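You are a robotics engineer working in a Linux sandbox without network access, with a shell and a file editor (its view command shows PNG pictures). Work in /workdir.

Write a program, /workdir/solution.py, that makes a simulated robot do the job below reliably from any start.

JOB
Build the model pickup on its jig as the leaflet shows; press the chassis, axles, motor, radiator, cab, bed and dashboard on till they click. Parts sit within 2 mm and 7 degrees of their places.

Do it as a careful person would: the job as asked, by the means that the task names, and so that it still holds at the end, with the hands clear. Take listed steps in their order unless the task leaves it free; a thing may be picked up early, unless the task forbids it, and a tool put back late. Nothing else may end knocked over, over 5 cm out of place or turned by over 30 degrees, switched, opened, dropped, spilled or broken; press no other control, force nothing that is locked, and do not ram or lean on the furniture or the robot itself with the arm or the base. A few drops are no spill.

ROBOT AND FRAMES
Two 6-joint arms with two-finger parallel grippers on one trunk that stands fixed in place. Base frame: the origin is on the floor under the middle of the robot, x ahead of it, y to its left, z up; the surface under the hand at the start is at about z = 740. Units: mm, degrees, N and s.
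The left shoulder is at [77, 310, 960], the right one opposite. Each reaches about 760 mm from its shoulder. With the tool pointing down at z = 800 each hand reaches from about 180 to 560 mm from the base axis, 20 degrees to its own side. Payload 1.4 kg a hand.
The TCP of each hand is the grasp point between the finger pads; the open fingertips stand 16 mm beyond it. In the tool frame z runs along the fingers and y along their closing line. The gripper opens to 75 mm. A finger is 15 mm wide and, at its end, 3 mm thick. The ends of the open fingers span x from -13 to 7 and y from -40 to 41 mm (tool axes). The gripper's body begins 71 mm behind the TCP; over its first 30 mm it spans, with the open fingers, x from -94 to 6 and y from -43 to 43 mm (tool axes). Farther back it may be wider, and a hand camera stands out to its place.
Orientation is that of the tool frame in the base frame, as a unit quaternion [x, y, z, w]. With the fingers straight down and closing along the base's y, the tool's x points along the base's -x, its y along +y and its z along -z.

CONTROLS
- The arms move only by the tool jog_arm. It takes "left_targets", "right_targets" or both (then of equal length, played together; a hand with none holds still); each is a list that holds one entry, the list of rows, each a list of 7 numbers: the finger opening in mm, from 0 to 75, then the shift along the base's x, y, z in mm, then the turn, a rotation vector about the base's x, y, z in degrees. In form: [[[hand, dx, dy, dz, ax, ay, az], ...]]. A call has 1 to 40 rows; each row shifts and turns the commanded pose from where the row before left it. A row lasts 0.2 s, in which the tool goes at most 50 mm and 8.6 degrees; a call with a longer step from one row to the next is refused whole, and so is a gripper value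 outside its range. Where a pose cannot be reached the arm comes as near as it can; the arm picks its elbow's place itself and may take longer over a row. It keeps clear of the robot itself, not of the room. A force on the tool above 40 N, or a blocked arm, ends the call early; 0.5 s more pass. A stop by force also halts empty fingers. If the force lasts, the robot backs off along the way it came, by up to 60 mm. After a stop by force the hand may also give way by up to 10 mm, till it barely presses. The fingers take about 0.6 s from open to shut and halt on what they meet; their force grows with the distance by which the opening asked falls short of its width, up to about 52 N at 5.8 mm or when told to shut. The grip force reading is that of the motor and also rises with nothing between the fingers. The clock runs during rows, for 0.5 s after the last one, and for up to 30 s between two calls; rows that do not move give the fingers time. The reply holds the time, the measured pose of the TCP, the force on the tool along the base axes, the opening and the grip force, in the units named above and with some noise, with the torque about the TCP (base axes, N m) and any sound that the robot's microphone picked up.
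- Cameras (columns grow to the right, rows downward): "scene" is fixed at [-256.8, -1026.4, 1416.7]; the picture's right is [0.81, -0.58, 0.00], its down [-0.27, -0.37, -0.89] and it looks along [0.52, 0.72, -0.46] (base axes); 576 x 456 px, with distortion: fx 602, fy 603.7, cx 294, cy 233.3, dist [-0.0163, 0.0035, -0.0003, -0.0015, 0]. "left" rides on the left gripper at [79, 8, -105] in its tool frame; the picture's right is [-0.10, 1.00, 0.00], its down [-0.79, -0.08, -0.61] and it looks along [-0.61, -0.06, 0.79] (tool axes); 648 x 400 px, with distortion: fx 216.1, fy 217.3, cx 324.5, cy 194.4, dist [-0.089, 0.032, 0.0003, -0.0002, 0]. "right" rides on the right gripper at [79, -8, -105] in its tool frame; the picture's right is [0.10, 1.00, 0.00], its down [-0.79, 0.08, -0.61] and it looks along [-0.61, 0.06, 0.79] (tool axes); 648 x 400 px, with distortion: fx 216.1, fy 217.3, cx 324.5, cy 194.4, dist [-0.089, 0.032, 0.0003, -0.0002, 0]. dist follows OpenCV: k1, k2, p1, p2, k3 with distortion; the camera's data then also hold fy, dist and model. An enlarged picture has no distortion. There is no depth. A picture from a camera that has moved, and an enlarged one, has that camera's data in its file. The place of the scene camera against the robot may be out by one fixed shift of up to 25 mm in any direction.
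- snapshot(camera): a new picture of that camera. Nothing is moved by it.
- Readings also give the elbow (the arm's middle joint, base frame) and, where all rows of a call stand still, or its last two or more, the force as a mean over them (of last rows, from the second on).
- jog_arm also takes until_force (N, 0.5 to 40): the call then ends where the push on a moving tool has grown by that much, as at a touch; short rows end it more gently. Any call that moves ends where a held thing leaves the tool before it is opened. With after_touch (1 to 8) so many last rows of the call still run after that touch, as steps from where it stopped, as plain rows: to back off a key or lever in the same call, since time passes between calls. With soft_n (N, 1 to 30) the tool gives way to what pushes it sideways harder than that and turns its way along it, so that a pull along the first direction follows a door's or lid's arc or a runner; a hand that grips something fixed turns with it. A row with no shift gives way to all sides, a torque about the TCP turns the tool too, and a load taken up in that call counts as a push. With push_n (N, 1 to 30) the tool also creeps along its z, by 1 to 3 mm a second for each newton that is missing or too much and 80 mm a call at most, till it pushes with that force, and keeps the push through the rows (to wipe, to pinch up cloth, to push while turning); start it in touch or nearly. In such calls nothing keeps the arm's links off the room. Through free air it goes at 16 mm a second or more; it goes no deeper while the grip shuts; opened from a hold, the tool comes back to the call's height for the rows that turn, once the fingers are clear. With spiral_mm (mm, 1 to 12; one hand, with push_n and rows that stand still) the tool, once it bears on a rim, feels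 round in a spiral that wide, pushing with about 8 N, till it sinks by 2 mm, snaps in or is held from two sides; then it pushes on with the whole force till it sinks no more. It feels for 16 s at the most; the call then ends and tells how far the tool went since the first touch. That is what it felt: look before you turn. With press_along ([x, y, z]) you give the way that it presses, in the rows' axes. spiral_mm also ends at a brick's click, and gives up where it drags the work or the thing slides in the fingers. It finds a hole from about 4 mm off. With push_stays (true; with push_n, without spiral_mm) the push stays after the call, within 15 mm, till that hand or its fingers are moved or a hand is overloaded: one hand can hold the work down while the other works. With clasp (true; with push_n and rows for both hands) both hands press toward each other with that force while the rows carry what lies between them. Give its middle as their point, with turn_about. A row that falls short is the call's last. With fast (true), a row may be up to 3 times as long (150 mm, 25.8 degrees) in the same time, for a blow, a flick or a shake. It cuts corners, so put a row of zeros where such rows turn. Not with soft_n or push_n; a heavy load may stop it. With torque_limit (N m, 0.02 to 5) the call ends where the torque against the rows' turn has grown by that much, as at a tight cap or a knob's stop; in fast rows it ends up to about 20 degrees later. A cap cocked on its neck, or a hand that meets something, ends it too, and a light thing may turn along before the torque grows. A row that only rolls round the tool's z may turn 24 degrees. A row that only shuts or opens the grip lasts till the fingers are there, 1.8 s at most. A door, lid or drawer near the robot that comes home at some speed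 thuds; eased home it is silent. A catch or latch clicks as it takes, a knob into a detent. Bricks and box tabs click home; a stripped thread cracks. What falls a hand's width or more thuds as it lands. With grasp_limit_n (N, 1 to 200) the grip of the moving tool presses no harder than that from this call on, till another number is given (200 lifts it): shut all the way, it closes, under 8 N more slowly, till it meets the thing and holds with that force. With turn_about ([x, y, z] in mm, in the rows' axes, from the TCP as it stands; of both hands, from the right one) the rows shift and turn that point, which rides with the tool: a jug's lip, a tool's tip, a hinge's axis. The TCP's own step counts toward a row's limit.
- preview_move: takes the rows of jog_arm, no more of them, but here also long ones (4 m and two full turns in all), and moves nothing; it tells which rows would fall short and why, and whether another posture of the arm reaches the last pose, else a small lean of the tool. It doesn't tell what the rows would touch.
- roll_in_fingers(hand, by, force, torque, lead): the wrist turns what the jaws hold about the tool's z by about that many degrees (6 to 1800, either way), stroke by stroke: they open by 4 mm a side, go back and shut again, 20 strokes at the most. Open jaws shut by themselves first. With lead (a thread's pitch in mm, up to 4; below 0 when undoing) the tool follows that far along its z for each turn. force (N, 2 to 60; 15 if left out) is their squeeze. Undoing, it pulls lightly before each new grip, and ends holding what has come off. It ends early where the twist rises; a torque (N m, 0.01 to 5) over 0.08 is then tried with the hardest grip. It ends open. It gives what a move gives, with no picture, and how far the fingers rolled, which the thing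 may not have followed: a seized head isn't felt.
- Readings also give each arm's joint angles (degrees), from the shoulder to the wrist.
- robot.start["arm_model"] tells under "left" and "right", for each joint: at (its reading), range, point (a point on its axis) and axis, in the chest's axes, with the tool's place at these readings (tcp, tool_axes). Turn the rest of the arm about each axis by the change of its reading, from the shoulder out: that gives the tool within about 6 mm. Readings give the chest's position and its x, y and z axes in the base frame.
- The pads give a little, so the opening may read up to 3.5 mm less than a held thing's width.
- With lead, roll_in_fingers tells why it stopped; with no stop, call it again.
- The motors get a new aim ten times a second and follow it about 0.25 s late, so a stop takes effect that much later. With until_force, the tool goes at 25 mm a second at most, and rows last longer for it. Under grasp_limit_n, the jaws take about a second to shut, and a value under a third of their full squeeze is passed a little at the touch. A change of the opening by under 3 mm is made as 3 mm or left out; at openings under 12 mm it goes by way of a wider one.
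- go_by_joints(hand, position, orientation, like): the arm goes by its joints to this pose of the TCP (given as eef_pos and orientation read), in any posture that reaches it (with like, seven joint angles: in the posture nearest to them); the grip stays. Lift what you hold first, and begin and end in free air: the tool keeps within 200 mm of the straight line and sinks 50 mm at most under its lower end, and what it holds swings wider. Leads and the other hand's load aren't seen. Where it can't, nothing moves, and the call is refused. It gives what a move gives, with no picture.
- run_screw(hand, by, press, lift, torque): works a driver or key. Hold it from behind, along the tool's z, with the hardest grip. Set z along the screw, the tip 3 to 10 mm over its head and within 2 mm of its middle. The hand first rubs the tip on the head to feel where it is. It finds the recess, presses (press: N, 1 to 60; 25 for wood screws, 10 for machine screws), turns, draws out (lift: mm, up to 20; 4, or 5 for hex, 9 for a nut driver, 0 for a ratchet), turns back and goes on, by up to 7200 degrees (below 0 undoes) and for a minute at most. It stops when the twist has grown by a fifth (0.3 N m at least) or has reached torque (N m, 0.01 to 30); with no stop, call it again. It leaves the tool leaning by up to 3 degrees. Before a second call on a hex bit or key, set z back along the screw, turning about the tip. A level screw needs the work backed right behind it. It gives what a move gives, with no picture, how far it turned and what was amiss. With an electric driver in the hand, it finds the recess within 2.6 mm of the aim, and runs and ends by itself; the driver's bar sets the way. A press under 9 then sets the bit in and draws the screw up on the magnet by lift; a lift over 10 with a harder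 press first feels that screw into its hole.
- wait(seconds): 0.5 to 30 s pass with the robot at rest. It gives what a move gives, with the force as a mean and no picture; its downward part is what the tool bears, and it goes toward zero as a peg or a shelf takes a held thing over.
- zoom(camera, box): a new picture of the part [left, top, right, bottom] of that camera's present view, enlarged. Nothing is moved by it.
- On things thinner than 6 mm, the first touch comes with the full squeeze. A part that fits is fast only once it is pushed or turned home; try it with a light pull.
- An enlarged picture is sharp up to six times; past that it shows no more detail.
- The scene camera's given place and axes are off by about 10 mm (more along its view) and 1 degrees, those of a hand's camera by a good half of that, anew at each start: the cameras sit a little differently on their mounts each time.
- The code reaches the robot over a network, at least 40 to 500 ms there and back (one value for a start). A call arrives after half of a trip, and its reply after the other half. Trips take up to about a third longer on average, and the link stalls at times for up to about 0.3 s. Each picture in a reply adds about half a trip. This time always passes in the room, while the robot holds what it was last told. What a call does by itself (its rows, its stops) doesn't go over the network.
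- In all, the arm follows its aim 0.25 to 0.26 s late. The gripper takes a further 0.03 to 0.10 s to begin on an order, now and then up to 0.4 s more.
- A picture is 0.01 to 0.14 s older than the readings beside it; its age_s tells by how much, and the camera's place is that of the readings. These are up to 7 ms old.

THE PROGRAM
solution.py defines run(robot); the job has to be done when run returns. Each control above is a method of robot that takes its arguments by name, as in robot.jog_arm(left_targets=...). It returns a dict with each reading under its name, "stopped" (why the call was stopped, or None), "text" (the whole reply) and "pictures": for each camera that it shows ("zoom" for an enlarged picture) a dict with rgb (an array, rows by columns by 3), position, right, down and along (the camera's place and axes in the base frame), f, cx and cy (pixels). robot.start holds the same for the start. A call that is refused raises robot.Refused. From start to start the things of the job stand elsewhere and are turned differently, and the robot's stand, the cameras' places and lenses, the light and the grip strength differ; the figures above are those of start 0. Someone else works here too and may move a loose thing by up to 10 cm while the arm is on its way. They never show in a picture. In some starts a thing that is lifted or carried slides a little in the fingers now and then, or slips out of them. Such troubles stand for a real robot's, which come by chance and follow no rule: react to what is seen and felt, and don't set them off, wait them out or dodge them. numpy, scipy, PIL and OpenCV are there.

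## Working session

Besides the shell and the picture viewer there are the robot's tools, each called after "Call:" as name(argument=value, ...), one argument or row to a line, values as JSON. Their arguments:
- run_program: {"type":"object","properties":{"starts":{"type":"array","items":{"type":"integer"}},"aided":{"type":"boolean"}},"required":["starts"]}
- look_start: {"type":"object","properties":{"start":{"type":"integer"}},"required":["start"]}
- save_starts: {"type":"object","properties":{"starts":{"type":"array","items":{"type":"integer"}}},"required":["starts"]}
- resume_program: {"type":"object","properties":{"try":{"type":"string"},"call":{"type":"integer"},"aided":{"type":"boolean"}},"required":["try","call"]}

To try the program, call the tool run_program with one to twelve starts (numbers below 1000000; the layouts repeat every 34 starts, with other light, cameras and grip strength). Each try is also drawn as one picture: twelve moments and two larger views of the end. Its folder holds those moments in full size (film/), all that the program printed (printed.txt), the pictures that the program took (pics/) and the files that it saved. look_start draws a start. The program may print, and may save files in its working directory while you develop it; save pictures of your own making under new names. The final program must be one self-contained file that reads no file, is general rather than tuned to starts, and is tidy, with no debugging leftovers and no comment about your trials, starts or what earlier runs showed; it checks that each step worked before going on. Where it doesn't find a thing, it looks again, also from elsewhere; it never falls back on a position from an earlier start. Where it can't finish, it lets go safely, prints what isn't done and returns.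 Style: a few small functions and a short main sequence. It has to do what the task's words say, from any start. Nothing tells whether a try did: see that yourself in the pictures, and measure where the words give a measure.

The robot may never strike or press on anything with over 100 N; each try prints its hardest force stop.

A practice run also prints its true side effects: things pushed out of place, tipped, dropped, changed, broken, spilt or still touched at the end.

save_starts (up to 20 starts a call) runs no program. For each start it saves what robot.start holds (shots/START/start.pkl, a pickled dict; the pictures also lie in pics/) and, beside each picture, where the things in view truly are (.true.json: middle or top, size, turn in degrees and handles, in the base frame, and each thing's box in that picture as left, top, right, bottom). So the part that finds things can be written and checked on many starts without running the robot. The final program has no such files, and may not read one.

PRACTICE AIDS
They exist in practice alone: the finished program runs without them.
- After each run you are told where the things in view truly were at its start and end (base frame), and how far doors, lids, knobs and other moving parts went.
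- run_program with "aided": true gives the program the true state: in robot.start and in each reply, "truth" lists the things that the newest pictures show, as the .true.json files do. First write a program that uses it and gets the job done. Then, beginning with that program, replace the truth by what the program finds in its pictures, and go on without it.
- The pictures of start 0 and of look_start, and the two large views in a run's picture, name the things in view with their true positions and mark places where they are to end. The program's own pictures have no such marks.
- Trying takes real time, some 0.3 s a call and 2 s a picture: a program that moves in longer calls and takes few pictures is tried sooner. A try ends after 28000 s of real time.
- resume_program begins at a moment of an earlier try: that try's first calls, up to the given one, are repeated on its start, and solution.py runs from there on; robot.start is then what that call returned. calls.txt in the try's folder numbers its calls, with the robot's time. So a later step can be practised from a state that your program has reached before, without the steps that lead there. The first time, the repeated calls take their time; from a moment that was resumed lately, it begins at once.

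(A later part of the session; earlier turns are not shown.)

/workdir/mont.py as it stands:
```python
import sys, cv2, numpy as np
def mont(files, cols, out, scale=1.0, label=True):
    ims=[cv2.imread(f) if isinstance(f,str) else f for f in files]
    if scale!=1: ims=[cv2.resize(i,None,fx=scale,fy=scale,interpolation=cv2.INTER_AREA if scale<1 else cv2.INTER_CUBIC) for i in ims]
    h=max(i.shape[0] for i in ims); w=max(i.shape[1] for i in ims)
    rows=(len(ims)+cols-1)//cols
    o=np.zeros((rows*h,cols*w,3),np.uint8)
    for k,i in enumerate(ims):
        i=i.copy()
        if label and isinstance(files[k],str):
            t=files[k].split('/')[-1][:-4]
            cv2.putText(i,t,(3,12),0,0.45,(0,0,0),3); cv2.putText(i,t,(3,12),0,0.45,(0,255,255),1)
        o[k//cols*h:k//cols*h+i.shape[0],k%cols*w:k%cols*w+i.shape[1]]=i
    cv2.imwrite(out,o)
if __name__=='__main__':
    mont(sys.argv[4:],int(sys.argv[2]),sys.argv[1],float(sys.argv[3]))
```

```bash
cd /workdir; cat runs/003*/printed.txt | cut -c1-260; ls runs/003*/pics | wc -l
```

```text
/workdir/runs/003_start0 2 3.13.15 (main, Aug  5 2026, 12:25:43) [GCC 15.3.0]
1 [0 0 0 0 0 0] -> 0.9 [289.0, -168.0, 1027.1] [0.001, 1.0, 0.002, -0.001] [-0.5, 0.9, 0.6] [25.6, 7.6, 0.0, 85.8, 86.6, 89.7, 25.7] None [] 0.21
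clock: 0.9
left_eef_pos: [270.5, 451.2, 964.1]
left_orientation: [0.0, 1.0, 0.001, 0.0]
left_ft_force: [0.0, 0.6, -0.7]
left_mean force: [-0.14, 0.04, -0.01]
left_wrist_torque: [-0.02, 0.02, -0.01]
left_finger_gap: 75.0
left_gripper_force: 0.0
left_joint angles: [-30.6, 5.3, 0.0, 102.7, 72.0, 90.1, -30.7]
left_elbow: [98.0, 323.1, 1222.9]
right_eef_pos: [289.0, -168.0, 1027.1]
right_orientation: [0.001, 1.0, 0.002, -0.001]
right_ft_force: [-0.5, 0.9, 0.6]
right_mean force: [-0.41, -0.04, 0.03]
right_wrist_torque: [0.01, -0.04, -0.01]
right_finger_gap: 75.0
right_gripper_force: 0.0
right_joint angles: [25.6, 7.6, 0.0, 85.8, 86.6, 89.7, 25.7]
right_elbow: [110.1, -276.0, 1221.9]
right joints allow a turn about the tool's z of: [90.0, -150.0]
chest position: [-0.2, 0.0, 960.1]
chest axes: [[1.0, 0.0, 0.0], [0.0, 1.0, 0.0], [0.0, 0.0, 1.0]]
1 [0 0 0 0 0 0] -> 2.0 [289.0, -168.0, 1027.1] [0.001, 1.0, 0.002, -0.001] [-0.2, 0.3, -1.4] [25.6, 7.6, 0.0, 85.8, 86.6, 89.7, 25.7] None [] 0.21
5 [  50    0 -100    0    0    0] -> 3.8 [338.7, -166.2, 929.2] [0.001, 1.0, 0.002, 0.002] [1.8, 2.1, 1.6] [22.4, 17.5, 0.0, 95.9, 66.3, 89.8, 22.5] None [] 0.37
1 [0 0 0 0 0 0] -> 4.8 [338.4, -166.3, 929.0] [0.001, 1.0, 0.002, 0.002] [-0.1, 0.7, 0.0] [22.4, 17.4, 0.0, 96.0, 66.3, 89.8, 22.5] None [] 0.21
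5 [0 0 0 0 0 0] -> 6.7 [338.3, -166.4, 928.9] [0.001, 1.0, 0.002, 0.002] [-0.4, 0.8, 1.3] [22.4, 17.5, 0.0, 96.0, 66.3, 89.8, 22.5] None [] 0.34
1 [1 0 0 0 0 0] -> 7.7 [338.4, -166.7, 928.3] [0.001, 1.0, 0.002, 0.0] [-1.9, 0.0, -0.8] [22.3, 17.6, 0.0, 96.0, 66.3, 89.8, 22.5] None [] 0.38
1 [1 0 0 0 0 0] -> 8.8 [338.8, -167.8, 927.2] [0.001, 1.0, 0.001, -0.001] [-6.1, -1.4, -1.4] [22.2, 17.8, 0.0, 96.0, 66.3, 89.8, 22.3] None [] 0.21
1 [1 0 0 0 0 0] -> 9.8 [340.0, -167.4, 927.6] [0.001, 1.0, 0.002, 0.0] [-3.0, -1.7, -0.5] [22.1, 18.0, 0.0, 95.7, 66.3, 89.8, 22.2] None [] 0.21
1 [1 0 0 0 0 0] -> 10.9 [340.4, -167.2, 927.1] [0.001, 1.0, 0.002, -0.001] [-1.6, -0.4, 0.1] [22.1, 18.1, 0.0, 95.6, 66.3, 89.8, 22.3] None [] 0.21
1 [1 0 0 0 0 0] -> 11.9 [342.6, -167.6, 927.4] [0.001, 1.0, 0.002, 0.0] [-2.8, -0.4, -0.3] [22.0, 18.4, 0.0, 95.1, 66.4, 89.8, 22.1] None [] 0.22
1 [1 0 0 0 0 0] -> 13.0 [343.8, -167.2, 926.6] [0.001, 1.0, 0.002, 0.0] [-2.2, -0.5, -1.7] [21.9, 18.8, 0.0, 94.8, 66.3, 89.8, 22.1] None [] 0.34
1 [-1  0  0  0  0  0] -> 14.1 [343.8, -167.1, 926.7] [0.001, 1.0, 0.002, 0.0] [1.2, 0.3, 0.6] [22.0, 18.7, 0.0, 94.8, 66.3, 89.8, 22.0] None [] 0.22
1 [-1  0  0  0  0  0] -> 15.1 [343.7, -167.2, 926.7] [0.001, 1.0, 0.002, 0.0] [0.3, 0.8, 0.6] [22.0, 18.7, 0.0, 94.8, 66.3, 89.8, 22.0] None [] 0.21
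1 [-1  0  0  0  0  0] -> 16.2 [342.5, -167.8, 925.8] [0.001, 1.0, 0.001, -0.002] [1.9, 1.8, 0.4] [22.0, 18.7, 0.0, 95.1, 66.3, 89.8, 22.0] None [] 0.21
1 [-1  0  0  0  0  0] -> 17.2 [341.4, -167.8, 925.6] [0.0, 1.0, 0.001, -0.003] [2.1, 0.8, 0.9] [22.0, 18.6, 0.0, 95.4, 66.3, 89.8, 22.0] None [] 0.21
1 [-1  0  0  0  0  0] -> 18.3 [340.1, -168.1, 925.8] [0.0, 1.0, 0.001, -0.003] [1.7, 0.4, -0.1] [22.1, 18.4, 0.0, 95.7, 66.3, 89.8, 22.0] None [] 0.32
1 [-1  0  0  0  0  0] -> 19.3 [338.7, -168.5, 925.5] [0.0, 1.0, 0.0, -0.003] [1.4, 1.0, 0.4] [22.1, 18.1, 0.0, 96.1, 66.2, 89.8, 22.0] None [] 0.21
1 [0 1 0 0 0 0] -> 20.3 [338.4, -168.0, 925.5] [-0.001, 1.0, 0.0, -0.003] [1.2, 1.0, 0.6] [22.2, 18.1, 0.0, 96.1, 66.2, 89.8, 22.1] None [] 0.21
1 [0 1 0 0 0 0] -> 21.4 [338.1, -167.2, 925.3] [0.0, 1.0, 0.0, -0.003] [0.8, -1.2, -0.9] [22.3, 18.1, 0.0, 96.1, 66.2, 89.8, 22.3] None [] 0.21
1 [0 1 0 0 0 0] -> 22.4 [337.9, -166.5, 925.6] [0.0, 1.0, 0.0, -0.003] [1.2, -0.5, 0.5] [22.4, 18.1, 0.0, 96.1, 66.2, 89.8, 22.4] None [] 0.21
1 [0 1 0 0 0 0] -> 23.5 [337.7, -165.4, 925.6] [0.0, 1.0, 0.0, -0.003] [-1.2, -1.1, -0.9] [22.6, 18.1, 0.0, 96.0, 66.3, 89.8, 22.6] None [] 0.33
1 [0 1 0 0 0 0] -> 24.6 [338.3, -164.8, 926.1] [0.0, 1.0, 0.001, -0.003] [-1.3, -0.7, -0.7] [22.7, 18.1, 0.0, 95.8, 66.3, 89.8, 22.6] None [] 0.2
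1 [0 1 0 0 0 0] -> 25.6 [338.0, -163.6, 926.3] [0.0, 1.0, 0.001, -0.002] [-1.9, -1.9, -0.7] [22.9, 18.1, 0.0, 95.8, 66.2, 89.8, 22.8] None [] 0.21
1 [ 0 -1  0  0  0  0] -> 26.7 [337.9, -164.0, 926.5] [0.0, 1.0, 0.001, -0.003] [-1.0, -0.7, 0.1] [22.8, 18.1, 0.0, 95.8, 66.3, 89.8, 22.8] None [] 0.22
1 [ 0 -1  0  0  0  0] -> 27.7 [338.5, -164.7, 926.2] [0.001, 1.0, 0.001, -0.002] [0.1, 0.4, 0.8] [22.6, 18.1, 0.0, 95.8, 66.2, 89.8, 22.8] None [] 0.21
1 [ 0 -1  0  0  0  0] -> 28.8 [338.5, -164.7, 926.2] [0.001, 1.0, 0.001, -0.002] [0.4, -0.4, -0.3] [22.7, 18.1, 0.0, 95.8, 66.2, 89.8, 22.8] None [] 0.31
1 [ 0 -1  0  0  0  0] -> 29.9 [338.6, -165.4, 926.3] [0.001, 1.0, 0.001, -0.002] [1.0, 1.2, -0.3] [22.5, 18.1, 0.0, 95.8, 66.3, 89.8, 22.7] None [] 0.21
1 [ 0 -1  0  0  0  0] -> 30.9 [338.7, -165.9, 925.8] [0.001, 1.0, 0.001, -0.003] [0.9, 0.4, -0.1] [22.5, 18.1, 0.0, 95.9, 66.2, 89.8, 22.6] None [] 0.2
1 [ 0 -1  0  0  0  0] -> 32.0 [338.8, -166.6, 926.1] [0.001, 1.0, 0.001, -0.003] [1.5, 0.3, 0.0] [22.3, 18.1, 0.0, 95.9, 66.2, 89.8, 22.4] None [] 0.21
1 [ 0  0 -1  0  0  0] -> 33.0 [339.0, -166.8, 925.3] [0.001, 1.0, 0.001, -0.003] [1.3, 0.8, -0.3] [22.3, 18.1, 0.0, 96.0, 66.1, 89.8, 22.4] None [] 0.22
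1 [ 0  0 -1  0  0  0] -> 34.1 [338.6, -167.6, 924.8] [0.001, 1.0, 0.001, -0.003] [1.5, 1.6, 0.3] [22.2, 18.1, 0.0, 96.2, 66.0, 89.8, 22.3] None [] 0.32
1 [ 0  0 -1  0  0  0] -> 35.1 [338.8, -167.8, 923.3] [0.001, 1.0, 0.001, -0.003] [2.0, 1.2, 0.4] [22.2, 18.1, 0.0, 96.5, 65.6, 89.8, 22.3] None [] 0.22
1 [ 0  0 -1  0  0  0] -> 36.1 [338.7, -167.7, 922.9] [0.001, 1.0, 0.001, -0.003] [-1.2, 0.5, 1.0] [22.2, 18.1, 0.0, 96.6, 65.6, 89.8, 22.3] None [] 0.22
1 [ 0  0 -1  0  0  0] -> 37.2 [339.0, -167.7, 922.4] [0.001, 1.0, 0.001, -0.002] [0.5, 0.5, 1.4] [22.2, 18.1, 0.0, 96.7, 65.3, 89.8, 22.3] None [] 0.22
1 [ 0  0 -1  0  0  0] -> 38.2 [339.3, -167.6, 922.0] [0.001, 1.0, 0.002, -0.001] [2.3, 1.7, 2.3] [22.2, 18.1, 0.0, 96.9, 65.1, 89.8, 22.3] None [] 0.22
1 [0 0 1 0 0 0] -> 39.3 [338.8, -167.6, 921.6] [0.001, 1.0, 0.001, -0.002] [1.0, 2.2, 0.7] [22.2, 18.1, 0.0, 97.0, 65.0, 89.8, 22.3] None [] 0.31
1 [0 0 1 0 0 0] -> 40.4 [338.7, -167.9, 921.4] [0.001, 1.0, 0.001, -0.002] [-4.4, -0.9, -1.7] [22.1, 18.1, 0.0, 96.9, 65.1, 89.8, 22.3] None [] 0.21
1 [0 0 1 0 0 0] -> 41.4 [338.4, -168.2, 921.8] [0.001, 1.0, 0.001, -0.002] [-5.3, -1.7, -2.4] [22.1, 18.1, 0.0, 96.9, 65.3, 89.8, 22.2] None [] 0.22
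1 [0 0 1 0 0 0] -> 42.5 [338.7, -167.8, 922.9] [0.001, 1.0, 0.001, -0.002] [-0.5, 0.2, -0.7] [22.2, 18.1, 0.0, 96.6, 65.5, 89.8, 22.2] None [] 0.2
1 [0 0 1 0 0 0] -> 43.5 [337.8, -168.0, 923.1] [0.0, 1.0, 0.0, -0.004] [0.2, 0.4, -0.9] [22.2, 18.1, 0.0, 96.6, 65.7, 89.8, 22.3] None [] 0.21
1 [0 0 1 0 0 0] -> 44.6 [338.0, -168.3, 924.1] [0.001, 1.0, 0.0, -0.004] [-4.7, -0.6, -2.6] [22.1, 18.1, 0.0, 96.4, 65.9, 89.8, 22.2] None [] 0.31
40 [0 0 0 0 0 0] -> 53.4 [338.8, -168.0, 924.6] [0.001, 1.0, 0.001, -0.003] [-1.4, -0.4, -1.0] [22.1, 18.1, 0.0, 96.3, 65.9, 89.8, 22.2] None [] 1.38
0.6447465419769287 taken ['stopped', 'text', 'taken', 'pictures']
0.440030574798584 2.51 times; it has an f, cx and cy of its own ['stopped', 'text', '2.51 times; it has an f, cx and cy of its own', 'pictures']
0.3993053436279297 taken ['stopped', 'text', 'taken', 'pictures']
0.351468563079834 2.51 times; it has an f, cx and cy of its own ['stopped', 'text', '2.51 times; it has an f, cx and cy of its own', 'pictures']
0.3719639778137207 taken ['stopped', 'text', 'taken', 'pictures']
0.33356475830078125 2.51 times; it has an f, cx and cy of its own ['stopped', 'text', '2.51 times; it has an f, cx and cy of its own', 'pictures']
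0.27115797996520996 clock: 57.8
left_eef_pos: [270.4, 451.3, 964.1]
left_orientation: [0.0, 1.0, 0.001, 0.0]
left_ft_force: [-0.3, 0.4, -0.3]
left_mean force: [0.11, 0.03, 0.08]
left_wrist_torque: [-0.01, -0.01, 0.02]
left_finger_gap: 75.0
left_gripper_force: 0.0
left_joint angles: [-30.7, 5.3, 0.0, 102.7, 72.0, 90.1, -30.7]
left_elbow: [98.0, 323.1, 1222.9]
right_eef_pos: [338.9, -168.0, 924.7]
right_orientation: [0.001, 1.0, 0.001, -0.003]
right_ft_force: [-0.1, 0.4, -1.2]
right_mean force: [-0.5, 0.09, -0.76]
right_wrist_torque: [-0.01, -0.04, -0.03]
right_finger_gap: 75.0
right_gripper_force: 0.0
right_joint angles: [22.1, 18.0, 0.0, 96.3, 65.9, 89.8, 22.2]
right_elbow: [154.0, -261.9, 1211.0]
chest position: [-0.2, 0.0, 960.1]
chest axes: [[1.0, 0.0, 0.0], [0.0, 1.0, 0.0], [0.0, 0.0, 1.0]]
0.11961865425109863 right hand would fall short: row 1 (row 1: joint 4 at its end (1 is at the shoulder); short by 260.0 mm and 0.0 degrees; no clear posture reaches the last pose from here) ['stopped', 'text', 'right hand would fall short', 'pictures']
0.24547100067138672 clock: 59.2
left_eef_pos: [270.4, 451.3, 964.1]
left_orientation: [0.0, 1.0, 0.001, 0.0]
left_ft_force: [-0.8, -0.3, 0.0]
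left_wrist_torque: [0.02, -0.02, 0.0]
left_finger_gap: 75.0
left_gripper_force: 0.1
left_joint angles: [-30.7, 5.3, 0.0, 102.7, 72.0, 90.1, -30.7]
left_elbow: [98.0, 323.1, 1222.9]
right_eef_pos: [350.7, -199.3, 902.1]
right_orientation: [0.001, 1.0, 0.002, 0.002]
right_ft_force: [0.0, 0.7, 0.9]
right_wrist_torque: [-0.03, 0.01, -0.05]
right_finger_gap: 75.0
right_gripper_force: 0.1
right_joint angles: [16.7, 18.8, 0.0, 100.4, 60.5, 89.9, 16.8]
right_elbow: [161.0, -270.2, 1210.0]
chest position: [-0.2, 0.0, 960.1]
chest axes: [[1.0, 0.0, 0.0], [0.0, 1.0, 0.0], [0.0, 0.0, 1.0]] ['stopped', 'text', 'clock', 'left_eef_pos', 'left_orientation', 'left_ft_force', 'left_wrist_torque', 'left_finger_gap', 'left_gripper_force', 'left_joint angles', 'left_elbow', 'right_eef_pos', 
matmul 0.39900803565979004
loop 0.30353760719299316
18
```

```bash
mkdir -p /workdir/dev; cd /workdir; cat > dev/base.py <<'EOF'
import numpy as np, cv2, pickle
from scipy.spatial.transform import Rotation as Rot
def rv(v): return Rot.from_rotvec(np.radians(np.asarray(v,float))).as_matrix()
def rvec(R): return np.degrees(Rot.from_matrix(R).as_rotvec())
def pose(R=None,t=(0,0,0)):
    T=np.eye(4)
    if R is not None: T[:3,:3]=R
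    T[:3,3]=t
    return T
inv=np.linalg.inv
DOWN=np.diag([-1.,1,-1])
def tool_R(yaw=0,lean=0,side=0):
    # lean>0: fingers point ahead (away from camera side)
    return rv([0,0,yaw])@rv([0,-lean,0])@rv([side,0,0])@DOWN
CAM={'left':([79,8,-105],[-.0976,.9952,0],[-.7876,-.0772,-.6114]),'right':([79,-8,-105],[.0976,.9952,0],[-.7876,.0772,-.6114])}
def cam_in_tool(h):
    p,r,d=CAM[h]; r=np.array(r);d=np.array(d)
    R=np.c_[r,d,np.cross(r,d)]
    return pose(Rot.from_matrix(R).as_matrix(),p)
LO=np.array([-148,-88,2,-88,2,-118.]);HI=np.array([173,118,175,88,178,118.])
def ik(h,T):
    s=1 if h=='right' else -1
    W=T[:3,3]-44.2*T[:3,0]-166.2*T[:3,2]-[60,-300*s,960.1]
    az=np.arctan2(W[1],W[0])
    R=rv([0,0,-np.degrees(az)])@T[:3,:3]
    z=R[:,2]
    side=np.arcsin(np.clip(z[1],-1,1)); pitch=np.arctan2(z[0],z[2])%(2*np.pi)
    r=np.hypot(W[0],W[1])-20-74*np.sin(pitch); hz=W[2]-74*np.cos(pitch)
    d=np.hypot(r,hz); a,b=264.0,252.24
    if d>a+b: return None
    e=np.arccos(np.clip((d*d-a*a-b*b)/(2*a*b),-1,1))
    q2=np.arctan2(r,hz)-np.arctan2(b*np.sin(e),a+b*np.cos(e))
    q4=e+np.radians(13.76)
    x0=np.array([np.cos(pitch),0,-np.sin(pitch)]); y0=np.cross(z,x0)
    roll=np.arctan2(R[:,0]@y0,R[:,0]@x0)
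    q=np.degrees([az*s,q2,q4,pitch-q2-q4,np.pi/2-s*side,s*roll])
    return q
def fk(h,q):
    s=1 if h=='right' else -1
    q=np.asarray(q,float)
    T=pose(rv([0,0,q[0]*s]),[60,-300*s,960.1])@pose(rv([0,q[1],0]),[20,0,0])@pose(rv([0,q[2],0]),[0,0,264])@pose(rv([0,q[3],0]),[-60,0,245])
    T=T@pose(rv([s*(q[4]-90),0,0]),[0,0,74])@pose(rv([0,0,s*q[5]]))@pose(None,[44.2,0,166.2])
    return T
def ok(q,m=3): return q is not None and np.all(q>LO+m) and np.all(q<HI-m)
class Arm:
    def __init__(s,robot,h):
        s.robot=robot;s.h=h;s.read(robot.start);s.cmd=s.T.copy();s.gap=s.r[h+'_finger_gap']
    def read(s,r):
        s.r=r;h=s.h
        s.T=pose(Rot.from_quat(r[h+'_orientation']).as_matrix(),r[h+'_eef_pos'])
        s.q=np.delete(r[h+'_joint angles'],2);s.F=np.array(r[h+'_ft_force'])
    def play(s,poses,gap=None,**k):
        if gap is not None: s.gap=gap
        for i in range(0,len(poses),40):
            rows=[]
            for T in poses[i:i+40]:
                rows.append([float(s.gap),*map(float,T[:3,3]-s.cmd[:3,3]),*map(float,rvec(T[:3,:3]@s.cmd[:3,:3].T))]);s.cmd=T
            r=s.robot.jog_arm(**{s.h+'_targets':[rows]},**k);s.read(r)
            if r['stopped']:
                print('STOP',r['stopped']); s.cmd=s.T.copy();break
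        return r
    def line(s,T,step=30,turn=7,hold=0,**k):
        d=T[:3,3]-s.cmd[:3,3];w=rvec(T[:3,:3]@s.cmd[:3,:3].T)
        n=int(max(np.linalg.norm(d)/step,np.linalg.norm(w)/turn))+1
        return s.play([pose(rv(w*i/n)@s.cmd[:3,:3],s.cmd[:3,3]+d*i/n) for i in range(1,n+1)]+[T]*hold,**k)
    def shift(s,d,**k): return s.line(pose(s.cmd[:3,:3],s.cmd[:3,3]+d),**k)
    def go(s,T,hold=1,**k):
        q0=ik(s.h,s.cmd);q1=ik(s.h,T)
        if not ok(q1,0): print('unreachable',q1);return None
        n=1
        while 1:
            P=[fk(s.h,q0+(q1-q0)*i/n) for i in range(n+1)]
            if all(np.linalg.norm(a[:3,3]-b[:3,3])<40 and np.linalg.norm(rvec(a[:3,:3]@b[:3,:3].T))<8 for a,b in zip(P,P[1:])):break
            n+=1
        return s.play(P[1:]+[T]*hold,**k)
    def look_pose(s,p,dist,yaw,lean,side=0,px=(324,100)):
        R=tool_R(yaw,lean,side);C=cam_in_tool(s.h)
        d=np.array([(px[0]-324.5)/216,(px[1]-194.4)/217,1]);d/=np.linalg.norm(d)
        return pose(R,np.asarray(p)-R@(C[:3,3]+dist*C[:3,:3]@d))
def cam_pose(p): return pose(Rot.from_matrix(np.c_[p['right'],p['down'],p['along']]).as_matrix(),p['position'])
EOF
python3 - <<'EOF'
import sys; sys.path.insert(0,'dev')
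from base import *
for i in (0,3,7):
  d=pickle.load(open(f'shots/{i}/start.pkl','rb'))
  for h in('left','right'):
    T=pose(Rot.from_quat(d[h+'_orientation']).as_matrix(),d[h+'_eef_pos'])
    print(ik(h,T).round(1),d[h+'_joint angles'],fk(h,np.delete(d[h+'_joint angles'],2))[:3,3].round(1),d[h+'_eef_pos'], d['chest position'])
    print((inv(T)@cam_pose(d['pictures'][h])).round(3)[:3].tolist(), {k:d['pictures'][h][k] for k in ('f','fy','cx','cy','dist')})
T=pose(tool_R(30,20,15),[400,0,800])
for h in('left','right'):
    q=ik(h,T);print(q,abs(fk(h,q)-T).max())
import json
for i in range(20):
    t=[t for t in json.load(open(f'shots/{i}/pics/000_right.true.json'))['things']]
    print(i,[ (x['centre'],x['yaw']) for x in t if 'chassis' in x['name']],[ (x['centre'],x['yaw']) for x in t if 'wheel' in x['name']][:4:3])
EOF
```

```text
[-30.7   5.3 102.7  71.9  90.1 -30.7] [-30.6, 5.3, 0.0, 102.7, 72.0, 90.1, -30.7] [270.4 451.  964.2] [270.3, 451.3, 964.1] [-0.2, 0.0, 960.1]
[[-0.096, -0.787, -0.61, 78.8], [0.995, -0.076, -0.059, 8.91], [0.001, -0.612, 0.791, -104.882]] {'f': 216.1, 'fy': 217.3, 'cx': 324.5, 'cy': 194.4, 'dist': array([-0.089 ,  0.032 ,  0.0003, -0.0002,  0.    ])}
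[25.7  7.7 85.7 86.6 89.7 25.7] [25.7, 7.6, 0.0, 85.8, 86.6, 89.8, 25.7] [ 288.6 -168.1 1027. ] [289.0, -167.8, 1027.1] [-0.2, 0.0, 960.1]
[[0.098, -0.786, -0.61, 78.809], [0.995, 0.078, 0.06, -8.182], [0.0, -0.613, 0.79, -104.376]] {'f': 216.1, 'fy': 217.3, 'cx': 324.5, 'cy': 194.4, 'dist': array([-0.089 ,  0.032 ,  0.0003, -0.0002,  0.    ])}
[39.9  8.7 86.8 84.5 89.5 39.6] [39.9, 8.7, 0.0, 86.8, 84.6, 89.6, 39.7] [ 252.2  101.  1017.4] [252.4, 100.8, 1017.3] [0.1, -0.1, 960.1]
[[-0.097, -0.786, -0.61, 78.758], [0.995, -0.077, -0.059, 6.155], [-0.001, -0.613, 0.79, -104.969]] {'f': 216.1, 'fy': 217.3, 'cx': 324.5, 'cy': 194.4, 'dist': array([-0.089 ,  0.032 ,  0.0003, -0.0002,  0.    ])}
[-34.    4.6 103.3  72.3  90.5 -34.1] [-34.0, 4.6, 0.0, 103.3, 72.4, 90.5, -34.1] [ 256.7 -464.3  965.3] [257.2, -464.5, 965.2] [0.1, -0.1, 960.1]
[[0.097, -0.787, -0.609, 79.553], [0.995, 0.076, 0.059, -7.57], [-0.0, -0.612, 0.791, -104.423]] {'f': 216.1, 'fy': 217.3, 'cx': 324.5, 'cy': 194.4, 'dist': array([-0.089 ,  0.032 ,  0.0003, -0.0002,  0.    ])}
[-34.3   4.5  91.6  83.3  90.8 -34.2] [-34.3, 4.4, 0.0, 91.6, 83.3, 90.8, -34.2] [ 256.6  467.  1017.1] [256.7, 467.3, 1016.8] [-0.0, 0.0, 960.0]
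[[-0.097, -0.788, -0.608, 78.775], [0.995, -0.077, -0.059, 8.646], [-0.0, -0.611, 0.792, -104.921]] {'f': 216.1, 'fy': 217.3, 'cx': 324.5, 'cy': 194.4, 'dist': array([-0.089 ,  0.032 ,  0.0003, -0.0002,  0.    ])}
[32.6 18.5 86.5 75.  89.7 32.4] [32.6, 18.4, 0.0, 86.5, 75.1, 89.7, 32.5] [ 314.8 -107.8  965.5] [315.4, -107.9, 965.2] [-0.0, 0.0, 960.0]
[[0.097, -0.788, -0.608, 79.026], [0.995, 0.077, 0.059, -8.324], [-0.0, -0.61, 0.792, -104.477]] {'f': 216.1, 'fy': 217.3, 'cx': 324.5, 'cy': 194.4, 'dist': array([-0.089 ,  0.032 ,  0.0003, -0.0002,  0.    ])}
[ 44.50554892  62.82047437  50.49140271  76.7560413  112.79913073
  79.20018124] 0.003414263138665774
[36.19501258 39.85088619 94.38310639 24.33025903 77.19363065  5.96907726] 0.0029966276230197764
0 [([323.0, -90.0, 754.0], -90.0)] [([384.0, 211.0, 773.0], -90.0), ([522.0, 211.0, 773.0], -90.0)]
1 [([373.0, -40.0, 754.0], -90.0)] [([434.0, 261.0, 773.0], -90.0), ([572.0, 261.0, 773.0], -90.0)]
2 [([454.0, 6.0, 754.0], -90.0)] [([484.0, 311.0, 773.0], -90.0), ([622.0, 311.0, 773.0], -90.0)]
3 [([290.0, -42.0, 754.0], -90.0)] [([434.0, 211.0, 773.0], -90.0), ([572.0, 211.0, 773.0], -90.0)]
4 [([373.0, -90.0, 754.0], -90.0)] [([434.0, 211.0, 773.0], -90.0), ([572.0, 211.0, 773.0], -90.0)]
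5 [([416.0, -121.0, 754.0], 85.0)] [([434.0, 211.0, 773.0], -90.0), ([572.0, 211.0, 773.0], -90.0)]
6 [([323.0, 60.0, 754.0], -90.0)] [([384.0, 361.0, 773.0], -90.0), ([522.0, 361.0, 773.0], -90.0)]
7 [([423.0, -40.0, 754.0], -90.0)] [([484.0, 261.0, 773.0], -90.0), ([622.0, 261.0, 773.0], -90.0)]
8 [([373.0, 10.0, 754.0], -90.0)] [([434.0, 311.0, 773.0], -90.0), ([572.0, 311.0, 773.0], -90.0)]
9 [([275.0, -79.0, 754.0], 77.0)] [([334.0, 211.0, 773.0], -90.0), ([472.0, 211.0, 773.0], -90.0)]
10 [([282.0, -40.0, 754.0], -90.0)] [([384.0, 211.0, 773.0], -90.0), ([522.0, 211.0, 773.0], -90.0)]
11 [([323.0, 10.0, 754.0], -90.0)] [([384.0, 311.0, 773.0], -90.0), ([522.0, 311.0, 773.0], -90.0)]
12 [([323.0, -40.0, 754.0], -90.0)] [([384.0, 261.0, 773.0], -90.0), ([522.0, 261.0, 773.0], -90.0)]
13 [([373.0, 10.0, 754.0], -90.0)] [([434.0, 311.0, 773.0], -90.0), ([572.0, 311.0, 773.0], -90.0)]
14 [([273.0, 60.0, 754.0], -90.0)] [([334.0, 361.0, 773.0], -90.0), ([472.0, 361.0, 773.0], -90.0)]
15 [([273.0, 10.0, 754.0], -90.0)] [([334.0, 311.0, 773.0], -90.0), ([472.0, 311.0, 773.0], -90.0)]
16 [([201.0, 35.0, 754.0], 83.0)] [([334.0, 311.0, 773.0], -90.0), ([472.0, 311.0, 773.0], -90.0)]
17 [([273.0, -40.0, 754.0], -90.0)] [([334.0, 261.0, 773.0], -90.0), ([472.0, 261.0, 773.0], -90.0)]
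18 [([373.0, -140.0, 754.0], -90.0)] [([434.0, 161.0, 773.0], -90.0), ([572.0, 161.0, 773.0], -90.0)]
19 [([323.0, -40.0, 754.0], -90.0)] [([384.0, 261.0, 773.0], -90.0), ([522.0, 261.0, 773.0], -90.0)]
```

```bash
cd /workdir; cat >> dev/base.py <<'EOF'
class Log:
    def __init__(s,robot): s.robot=robot;s.L=[]
    def snap(s,a,tag,zoom=(),at=None,size=None):
        a.read(s.robot.wait(seconds=0.5))
        p=s.robot.snapshot(camera=a.h)['pictures'][a.h]
        Z=[]
        if at is not None:
            c=inv(cam_pose(p))@np.r_[at,1];u=c[0]/c[2];v=c[1]/c[2];k=1-.089*(u*u+v*v)+.032*(u*u+v*v)**2
            w=min(648,max(108,216*size/c[2]));x=np.clip(324.5+216*u*k,w/2,648-w/2);y=np.clip(194.4+217*v*k,w*.309,400-w*.309)
            zoom=[[int(x-w/2),int(y-w*.3086),int(x+w/2),int(y+w*.3086)]]
        for b in zoom: Z.append(s.robot.zoom(camera=a.h,box=b)['pictures']['zoom'])
        s.L.append(dict(tag=tag,h=a.h,T=a.T,cmd=a.cmd,q=a.q,pic=p,zooms=Z,gap=a.r[a.h+'_finger_gap'],F=a.F))
        return s.L[-1]
    def save(s): pickle.dump(s.L,open('log.pkl','wb'))
EOF
cat > solution.py <<'EOF'
import sys; sys.path.insert(0,'/workdir/dev')
from base import *
def run(robot):
    R=Arm(robot,'right');L=Arm(robot,'left');lg=Log(robot)
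    for a,ys in((R,(-400,-250,-100,50)),(L,(350,200,50))):
        for y in ys:
            for x,lean in ((280,-15),(420,0)):
                if a.go(pose(tool_R(0,lean),[x,y,930])): lg.snap(a,'survey')
        a.go(pose(DOWN,[270,450*(1 if a is L else -1),980]))
    R.go(pose(tool_R(0,25),[400,-100,900]))
    lg.snap(R,'leaf',zoom=[[200,40,448,193],[220,60,328,127],[320,60,428,127]])
    R.go(pose(tool_R(0,50),[480,-100,1000]))
    lg.snap(R,'leaf',zoom=[[200,0,448,153],[220,30,328,97],[320,30,428,97]])
    lg.save()
EOF
```

```text
(no output)
```

Call:
run_program(
  starts=[0],
)

```text
start 0: the program ran to its end; ended at 66 s after 50 calls; force stops 0; side effects: none; picture: runs/004_start0/film.png
truly, at the start (base frame, mm): chrome truck bumper middle [252.0, 267.0, 754.0], turned 123.0 degrees; whitewall wheel middle [384.0, 211.0, 773.0], turned -90.0 degrees; whitewall wheel middle [430.0, 211.0, 773.0], turned -90.0 degrees; chrome truck bumper middle [351.0, 58.0, 754.0], turned -95.0 degrees; whitewall wheel middle [476.0, 211.0, 773.0], turned -90.0 degrees; whitewall wheel middle [522.0, 211.0, 773.0], turned -90.0 degrees; tan bucket seat middle [250.0, -171.0, 763.0], turned 83.0 degrees; tan bucket seat middle [225.0, -242.0, 761.0], turned 5.0 degrees; chrome windshield middle [392.0, -349.0, 761.0], turned -52.0 degrees; chrome roll bar middle [419.0, -437.0, 769.0], turned 158.0 degrees; white fuel tank middle [340.0, -468.0, 756.0], turned 118.0 degrees; black chassis middle [323.0, -90.0, 754.0], turned -90.0 degrees; gray axle middle [438.0, 101.0, 751.0], turned 175.0 degrees; gray axle middle [615.0, 180.0, 751.0], turned -95.0 degrees; yellow truck motor middle [272.0, 164.0, 765.0], turned -49.0 degrees; chrome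 radiator shell middle [248.0, -68.0, 753.0], turned -120.0 degrees
truly, at the end (base frame, mm): chrome truck bumper middle [252.0, 267.0, 754.0], turned 123.0 degrees; whitewall wheel middle [384.0, 211.0, 773.0], turned -90.0 degrees; whitewall wheel middle [430.0, 211.0, 773.0], turned -90.0 degrees; chrome truck bumper middle [351.0, 58.0, 754.0], turned -95.0 degrees; whitewall wheel middle [476.0, 211.0, 773.0], turned -90.0 degrees; whitewall wheel middle [522.0, 211.0, 773.0], turned -90.0 degrees; tan bucket seat middle [250.0, -171.0, 763.0], turned 83.0 degrees; tan bucket seat middle [225.0, -242.0, 761.0], turned 5.0 degrees; chrome windshield middle [392.0, -349.0, 761.0], turned -52.0 degrees; chrome roll bar middle [419.0, -437.0, 769.0], turned 158.0 degrees; white fuel tank middle [340.0, -468.0, 756.0], turned 118.0 degrees; black chassis middle [323.0, -90.0, 754.0], turned -90.0 degrees; gray axle middle [438.0, 101.0, 751.0], turned 175.0 degrees; gray axle middle [615.0, 180.0, 751.0], turned -95.0 degrees; chrome radiator shell middle [248.0, -68.0, 753.0], turned -120.0 degrees; red truck cab middle [519.0, -276.0, 763.0], turned -100.0 degrees
unreachable [48.86421273 51.58810899 45.83344385 92.57523916 78.75935107 47.87795938]
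unreachable None
```

```bash
cd /workdir; d=$(ls -d runs/* | tail -1); cat $d/printed.txt; ls $d/pics/*.png | wc -l;  python3 mont.py m.png 3 1 $(ls $d/pics/*.png | tail -n +4 | sed -n '1p;3p;5p;6p;7p;9p;11p;12p;15p;16p;19p;20p')
```

```text
unreachable [48.86421273 51.58810899 45.83344385 92.57523916 78.75935107 47.87795938]
unreachable None
23
```

View /workdir/m.png

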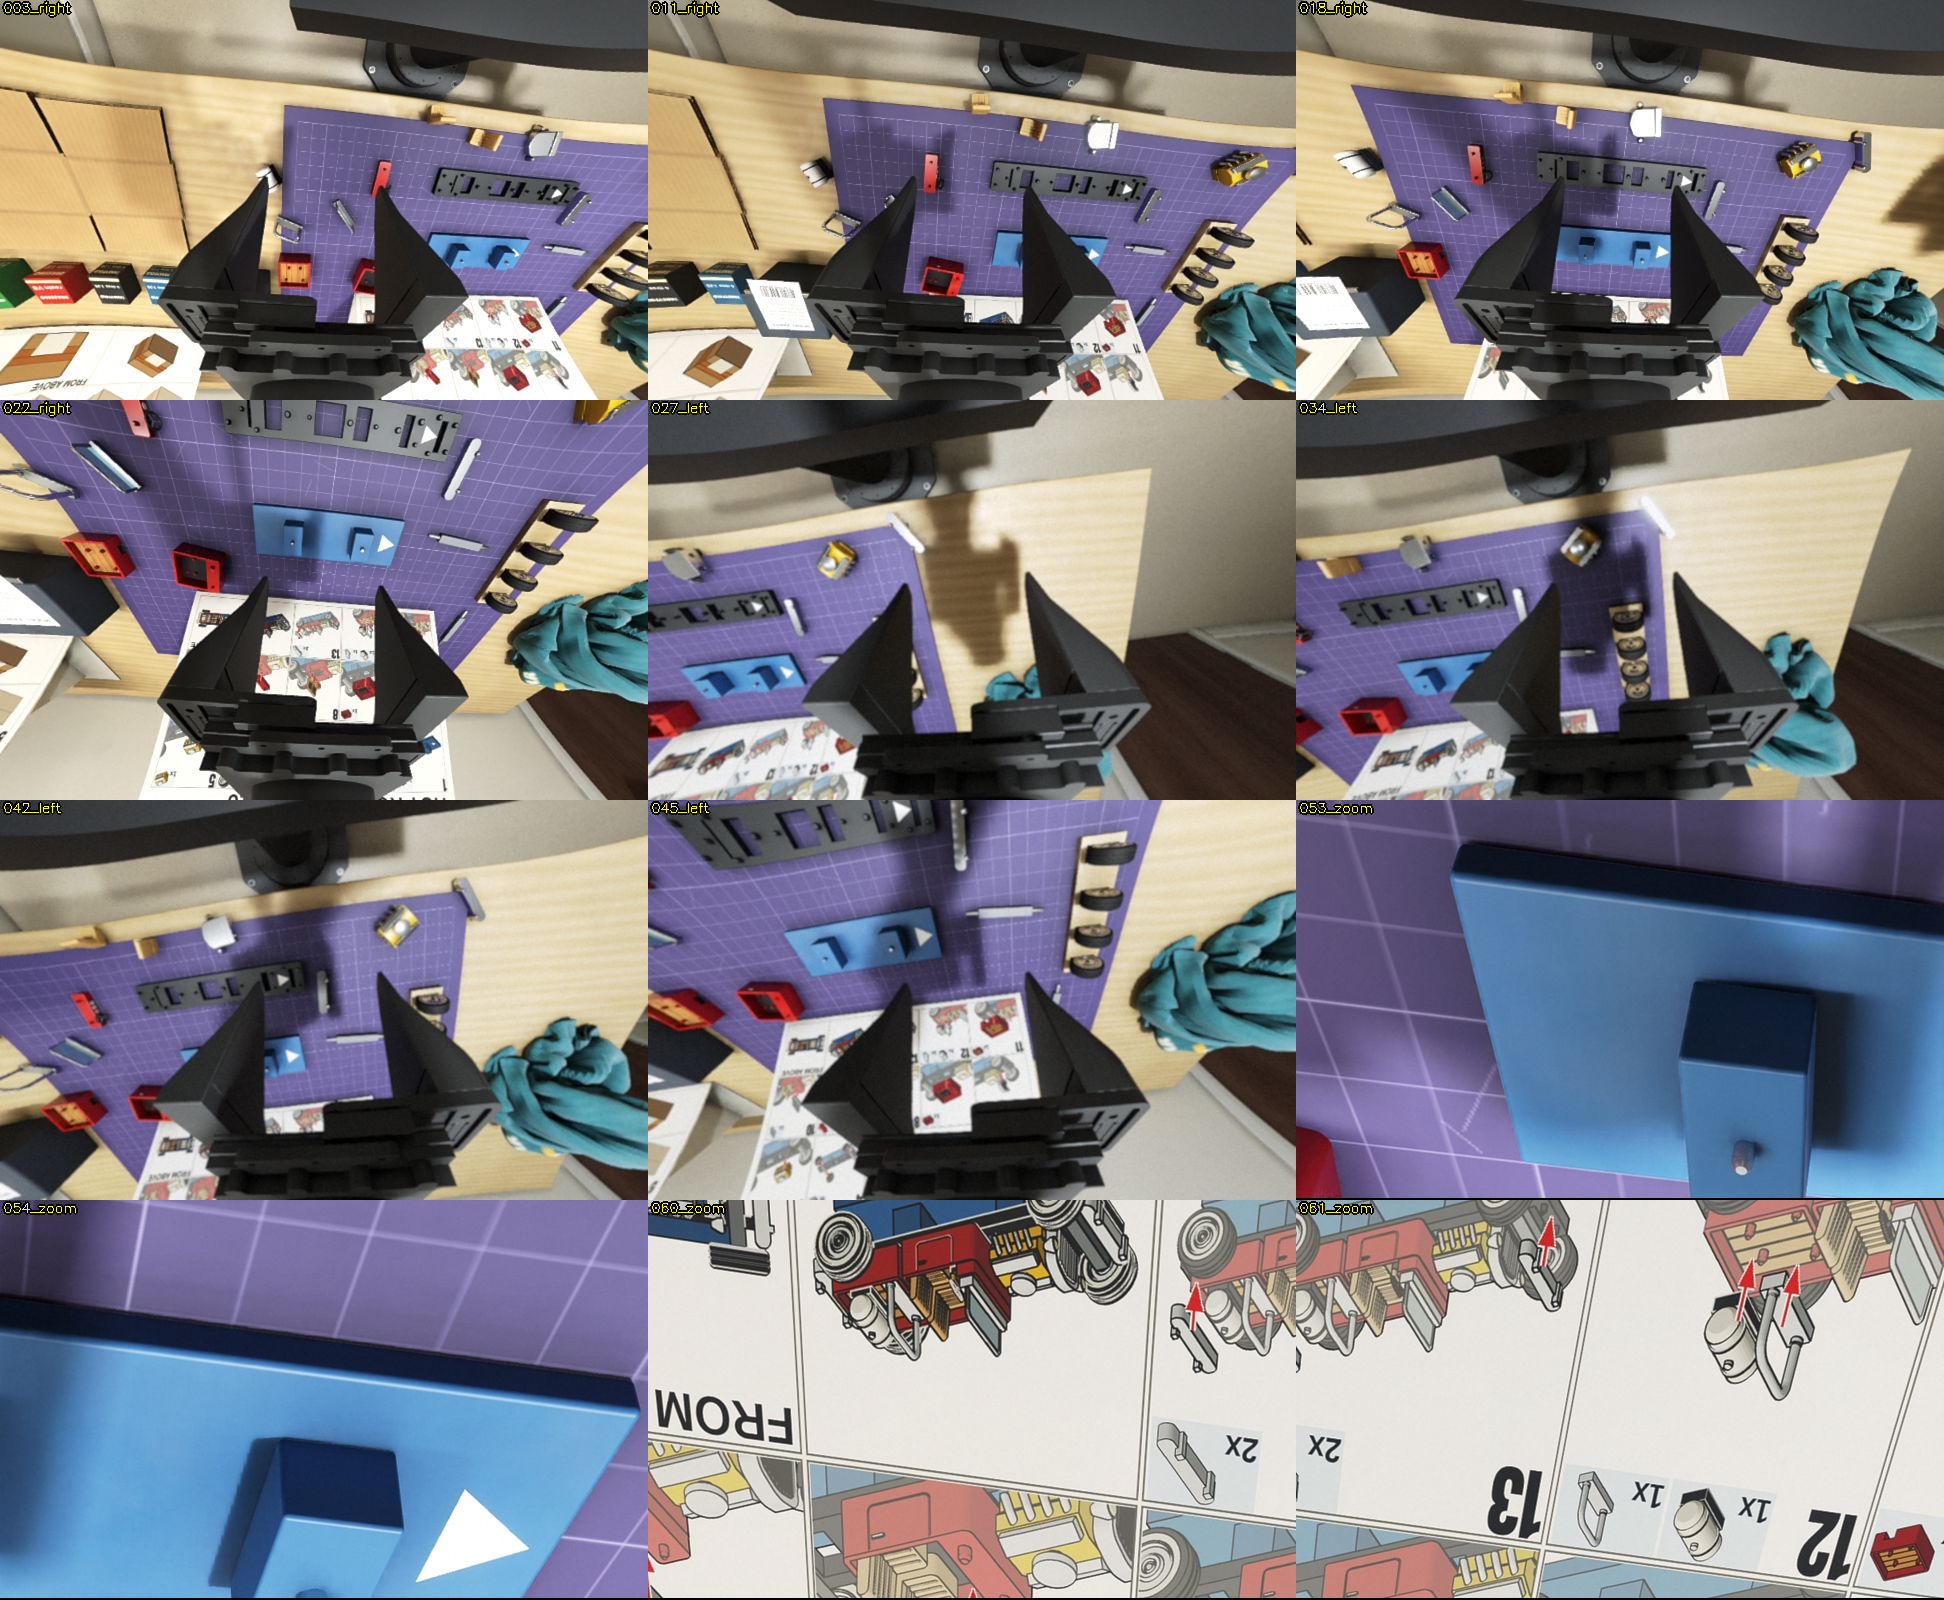

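```bash
cd /workdir; cat > dev/cam.py <<'EOF'
from base import *
class View:
    def __init__(s,p,T=None):
        s.rgb=p['rgb'];s.T=cam_pose(p) if T is None else T
        s.f=np.array([p['f'],p.get('fy',p['f'])]);s.c=np.array([p['cx'],p['cy']]);s.dist=np.array(p.get('dist',np.zeros(5)),float)
    def pix(s,P):
        x=P[...,0]/P[...,2];y=P[...,1]/P[...,2];r=np.minimum(x*x+y*y,5);k1,k2,p1,p2,k3=s.dist
        k=1+r*(k1+r*(k2+r*k3))
        return np.stack([x*k+2*p1*x*y+p2*(r+2*x*x),y*k+p1*(r+2*y*y)+2*p2*x*y],-1)*s.f+s.c
    def project(s,P,T=None):
        T=s.T if T is None else T
        return s.pix((np.asarray(P,float)-T[:3,3])@T[:3,:3])
    def rays(s,uv):
        K=np.array([[s.f[0],0,s.c[0]],[0,s.f[1],s.c[1]],[0,0,1]])
        n=cv2.undistortPointsIter(np.asarray(uv,float).reshape(-1,1,2),K,s.dist,None,None,(3,30,1e-7))[:,0]
        return np.c_[n,np.ones(len(n))]
    def onplane(s,uv,z):
        d=s.rays(uv)@s.T[:3,:3].T
        return s.T[:3,3]+d*((z-s.T[2,3])/d[:,2:])
    def ortho(s,x0,x1,y0,y1,z=746,res=1.,img=None):
        X,Y=np.meshgrid(np.arange(x1,x0,-res),np.arange(y1,y0,-res),indexing='ij')
        P=(np.stack([X,Y,np.full(X.shape,z)],-1)-s.T[:3,3])@s.T[:3,:3]
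        uv=s.pix(P).astype(np.float32);uv[P[...,2]<1]=-9
        return cv2.remap(s.rgb if img is None else img,uv[...,0],uv[...,1],cv2.INTER_CUBIC)
def save(f,rgb): cv2.imwrite(f,rgb[...,::-1])
EOF
python3 - <<'EOF'
import sys; sys.path.insert(0,'dev')
from cam import *
L=pickle.load(open('runs/004_start0/log.pkl','rb'))
o=[View(L[i]['pic']).ortho(180,780,-520,330,res=0.9) for i in (4,5,10,11)]
save('m.png',np.vstack([np.hstack(o[:2]),np.hstack(o[2:])]))
EOF
```

```text
(no output)
```

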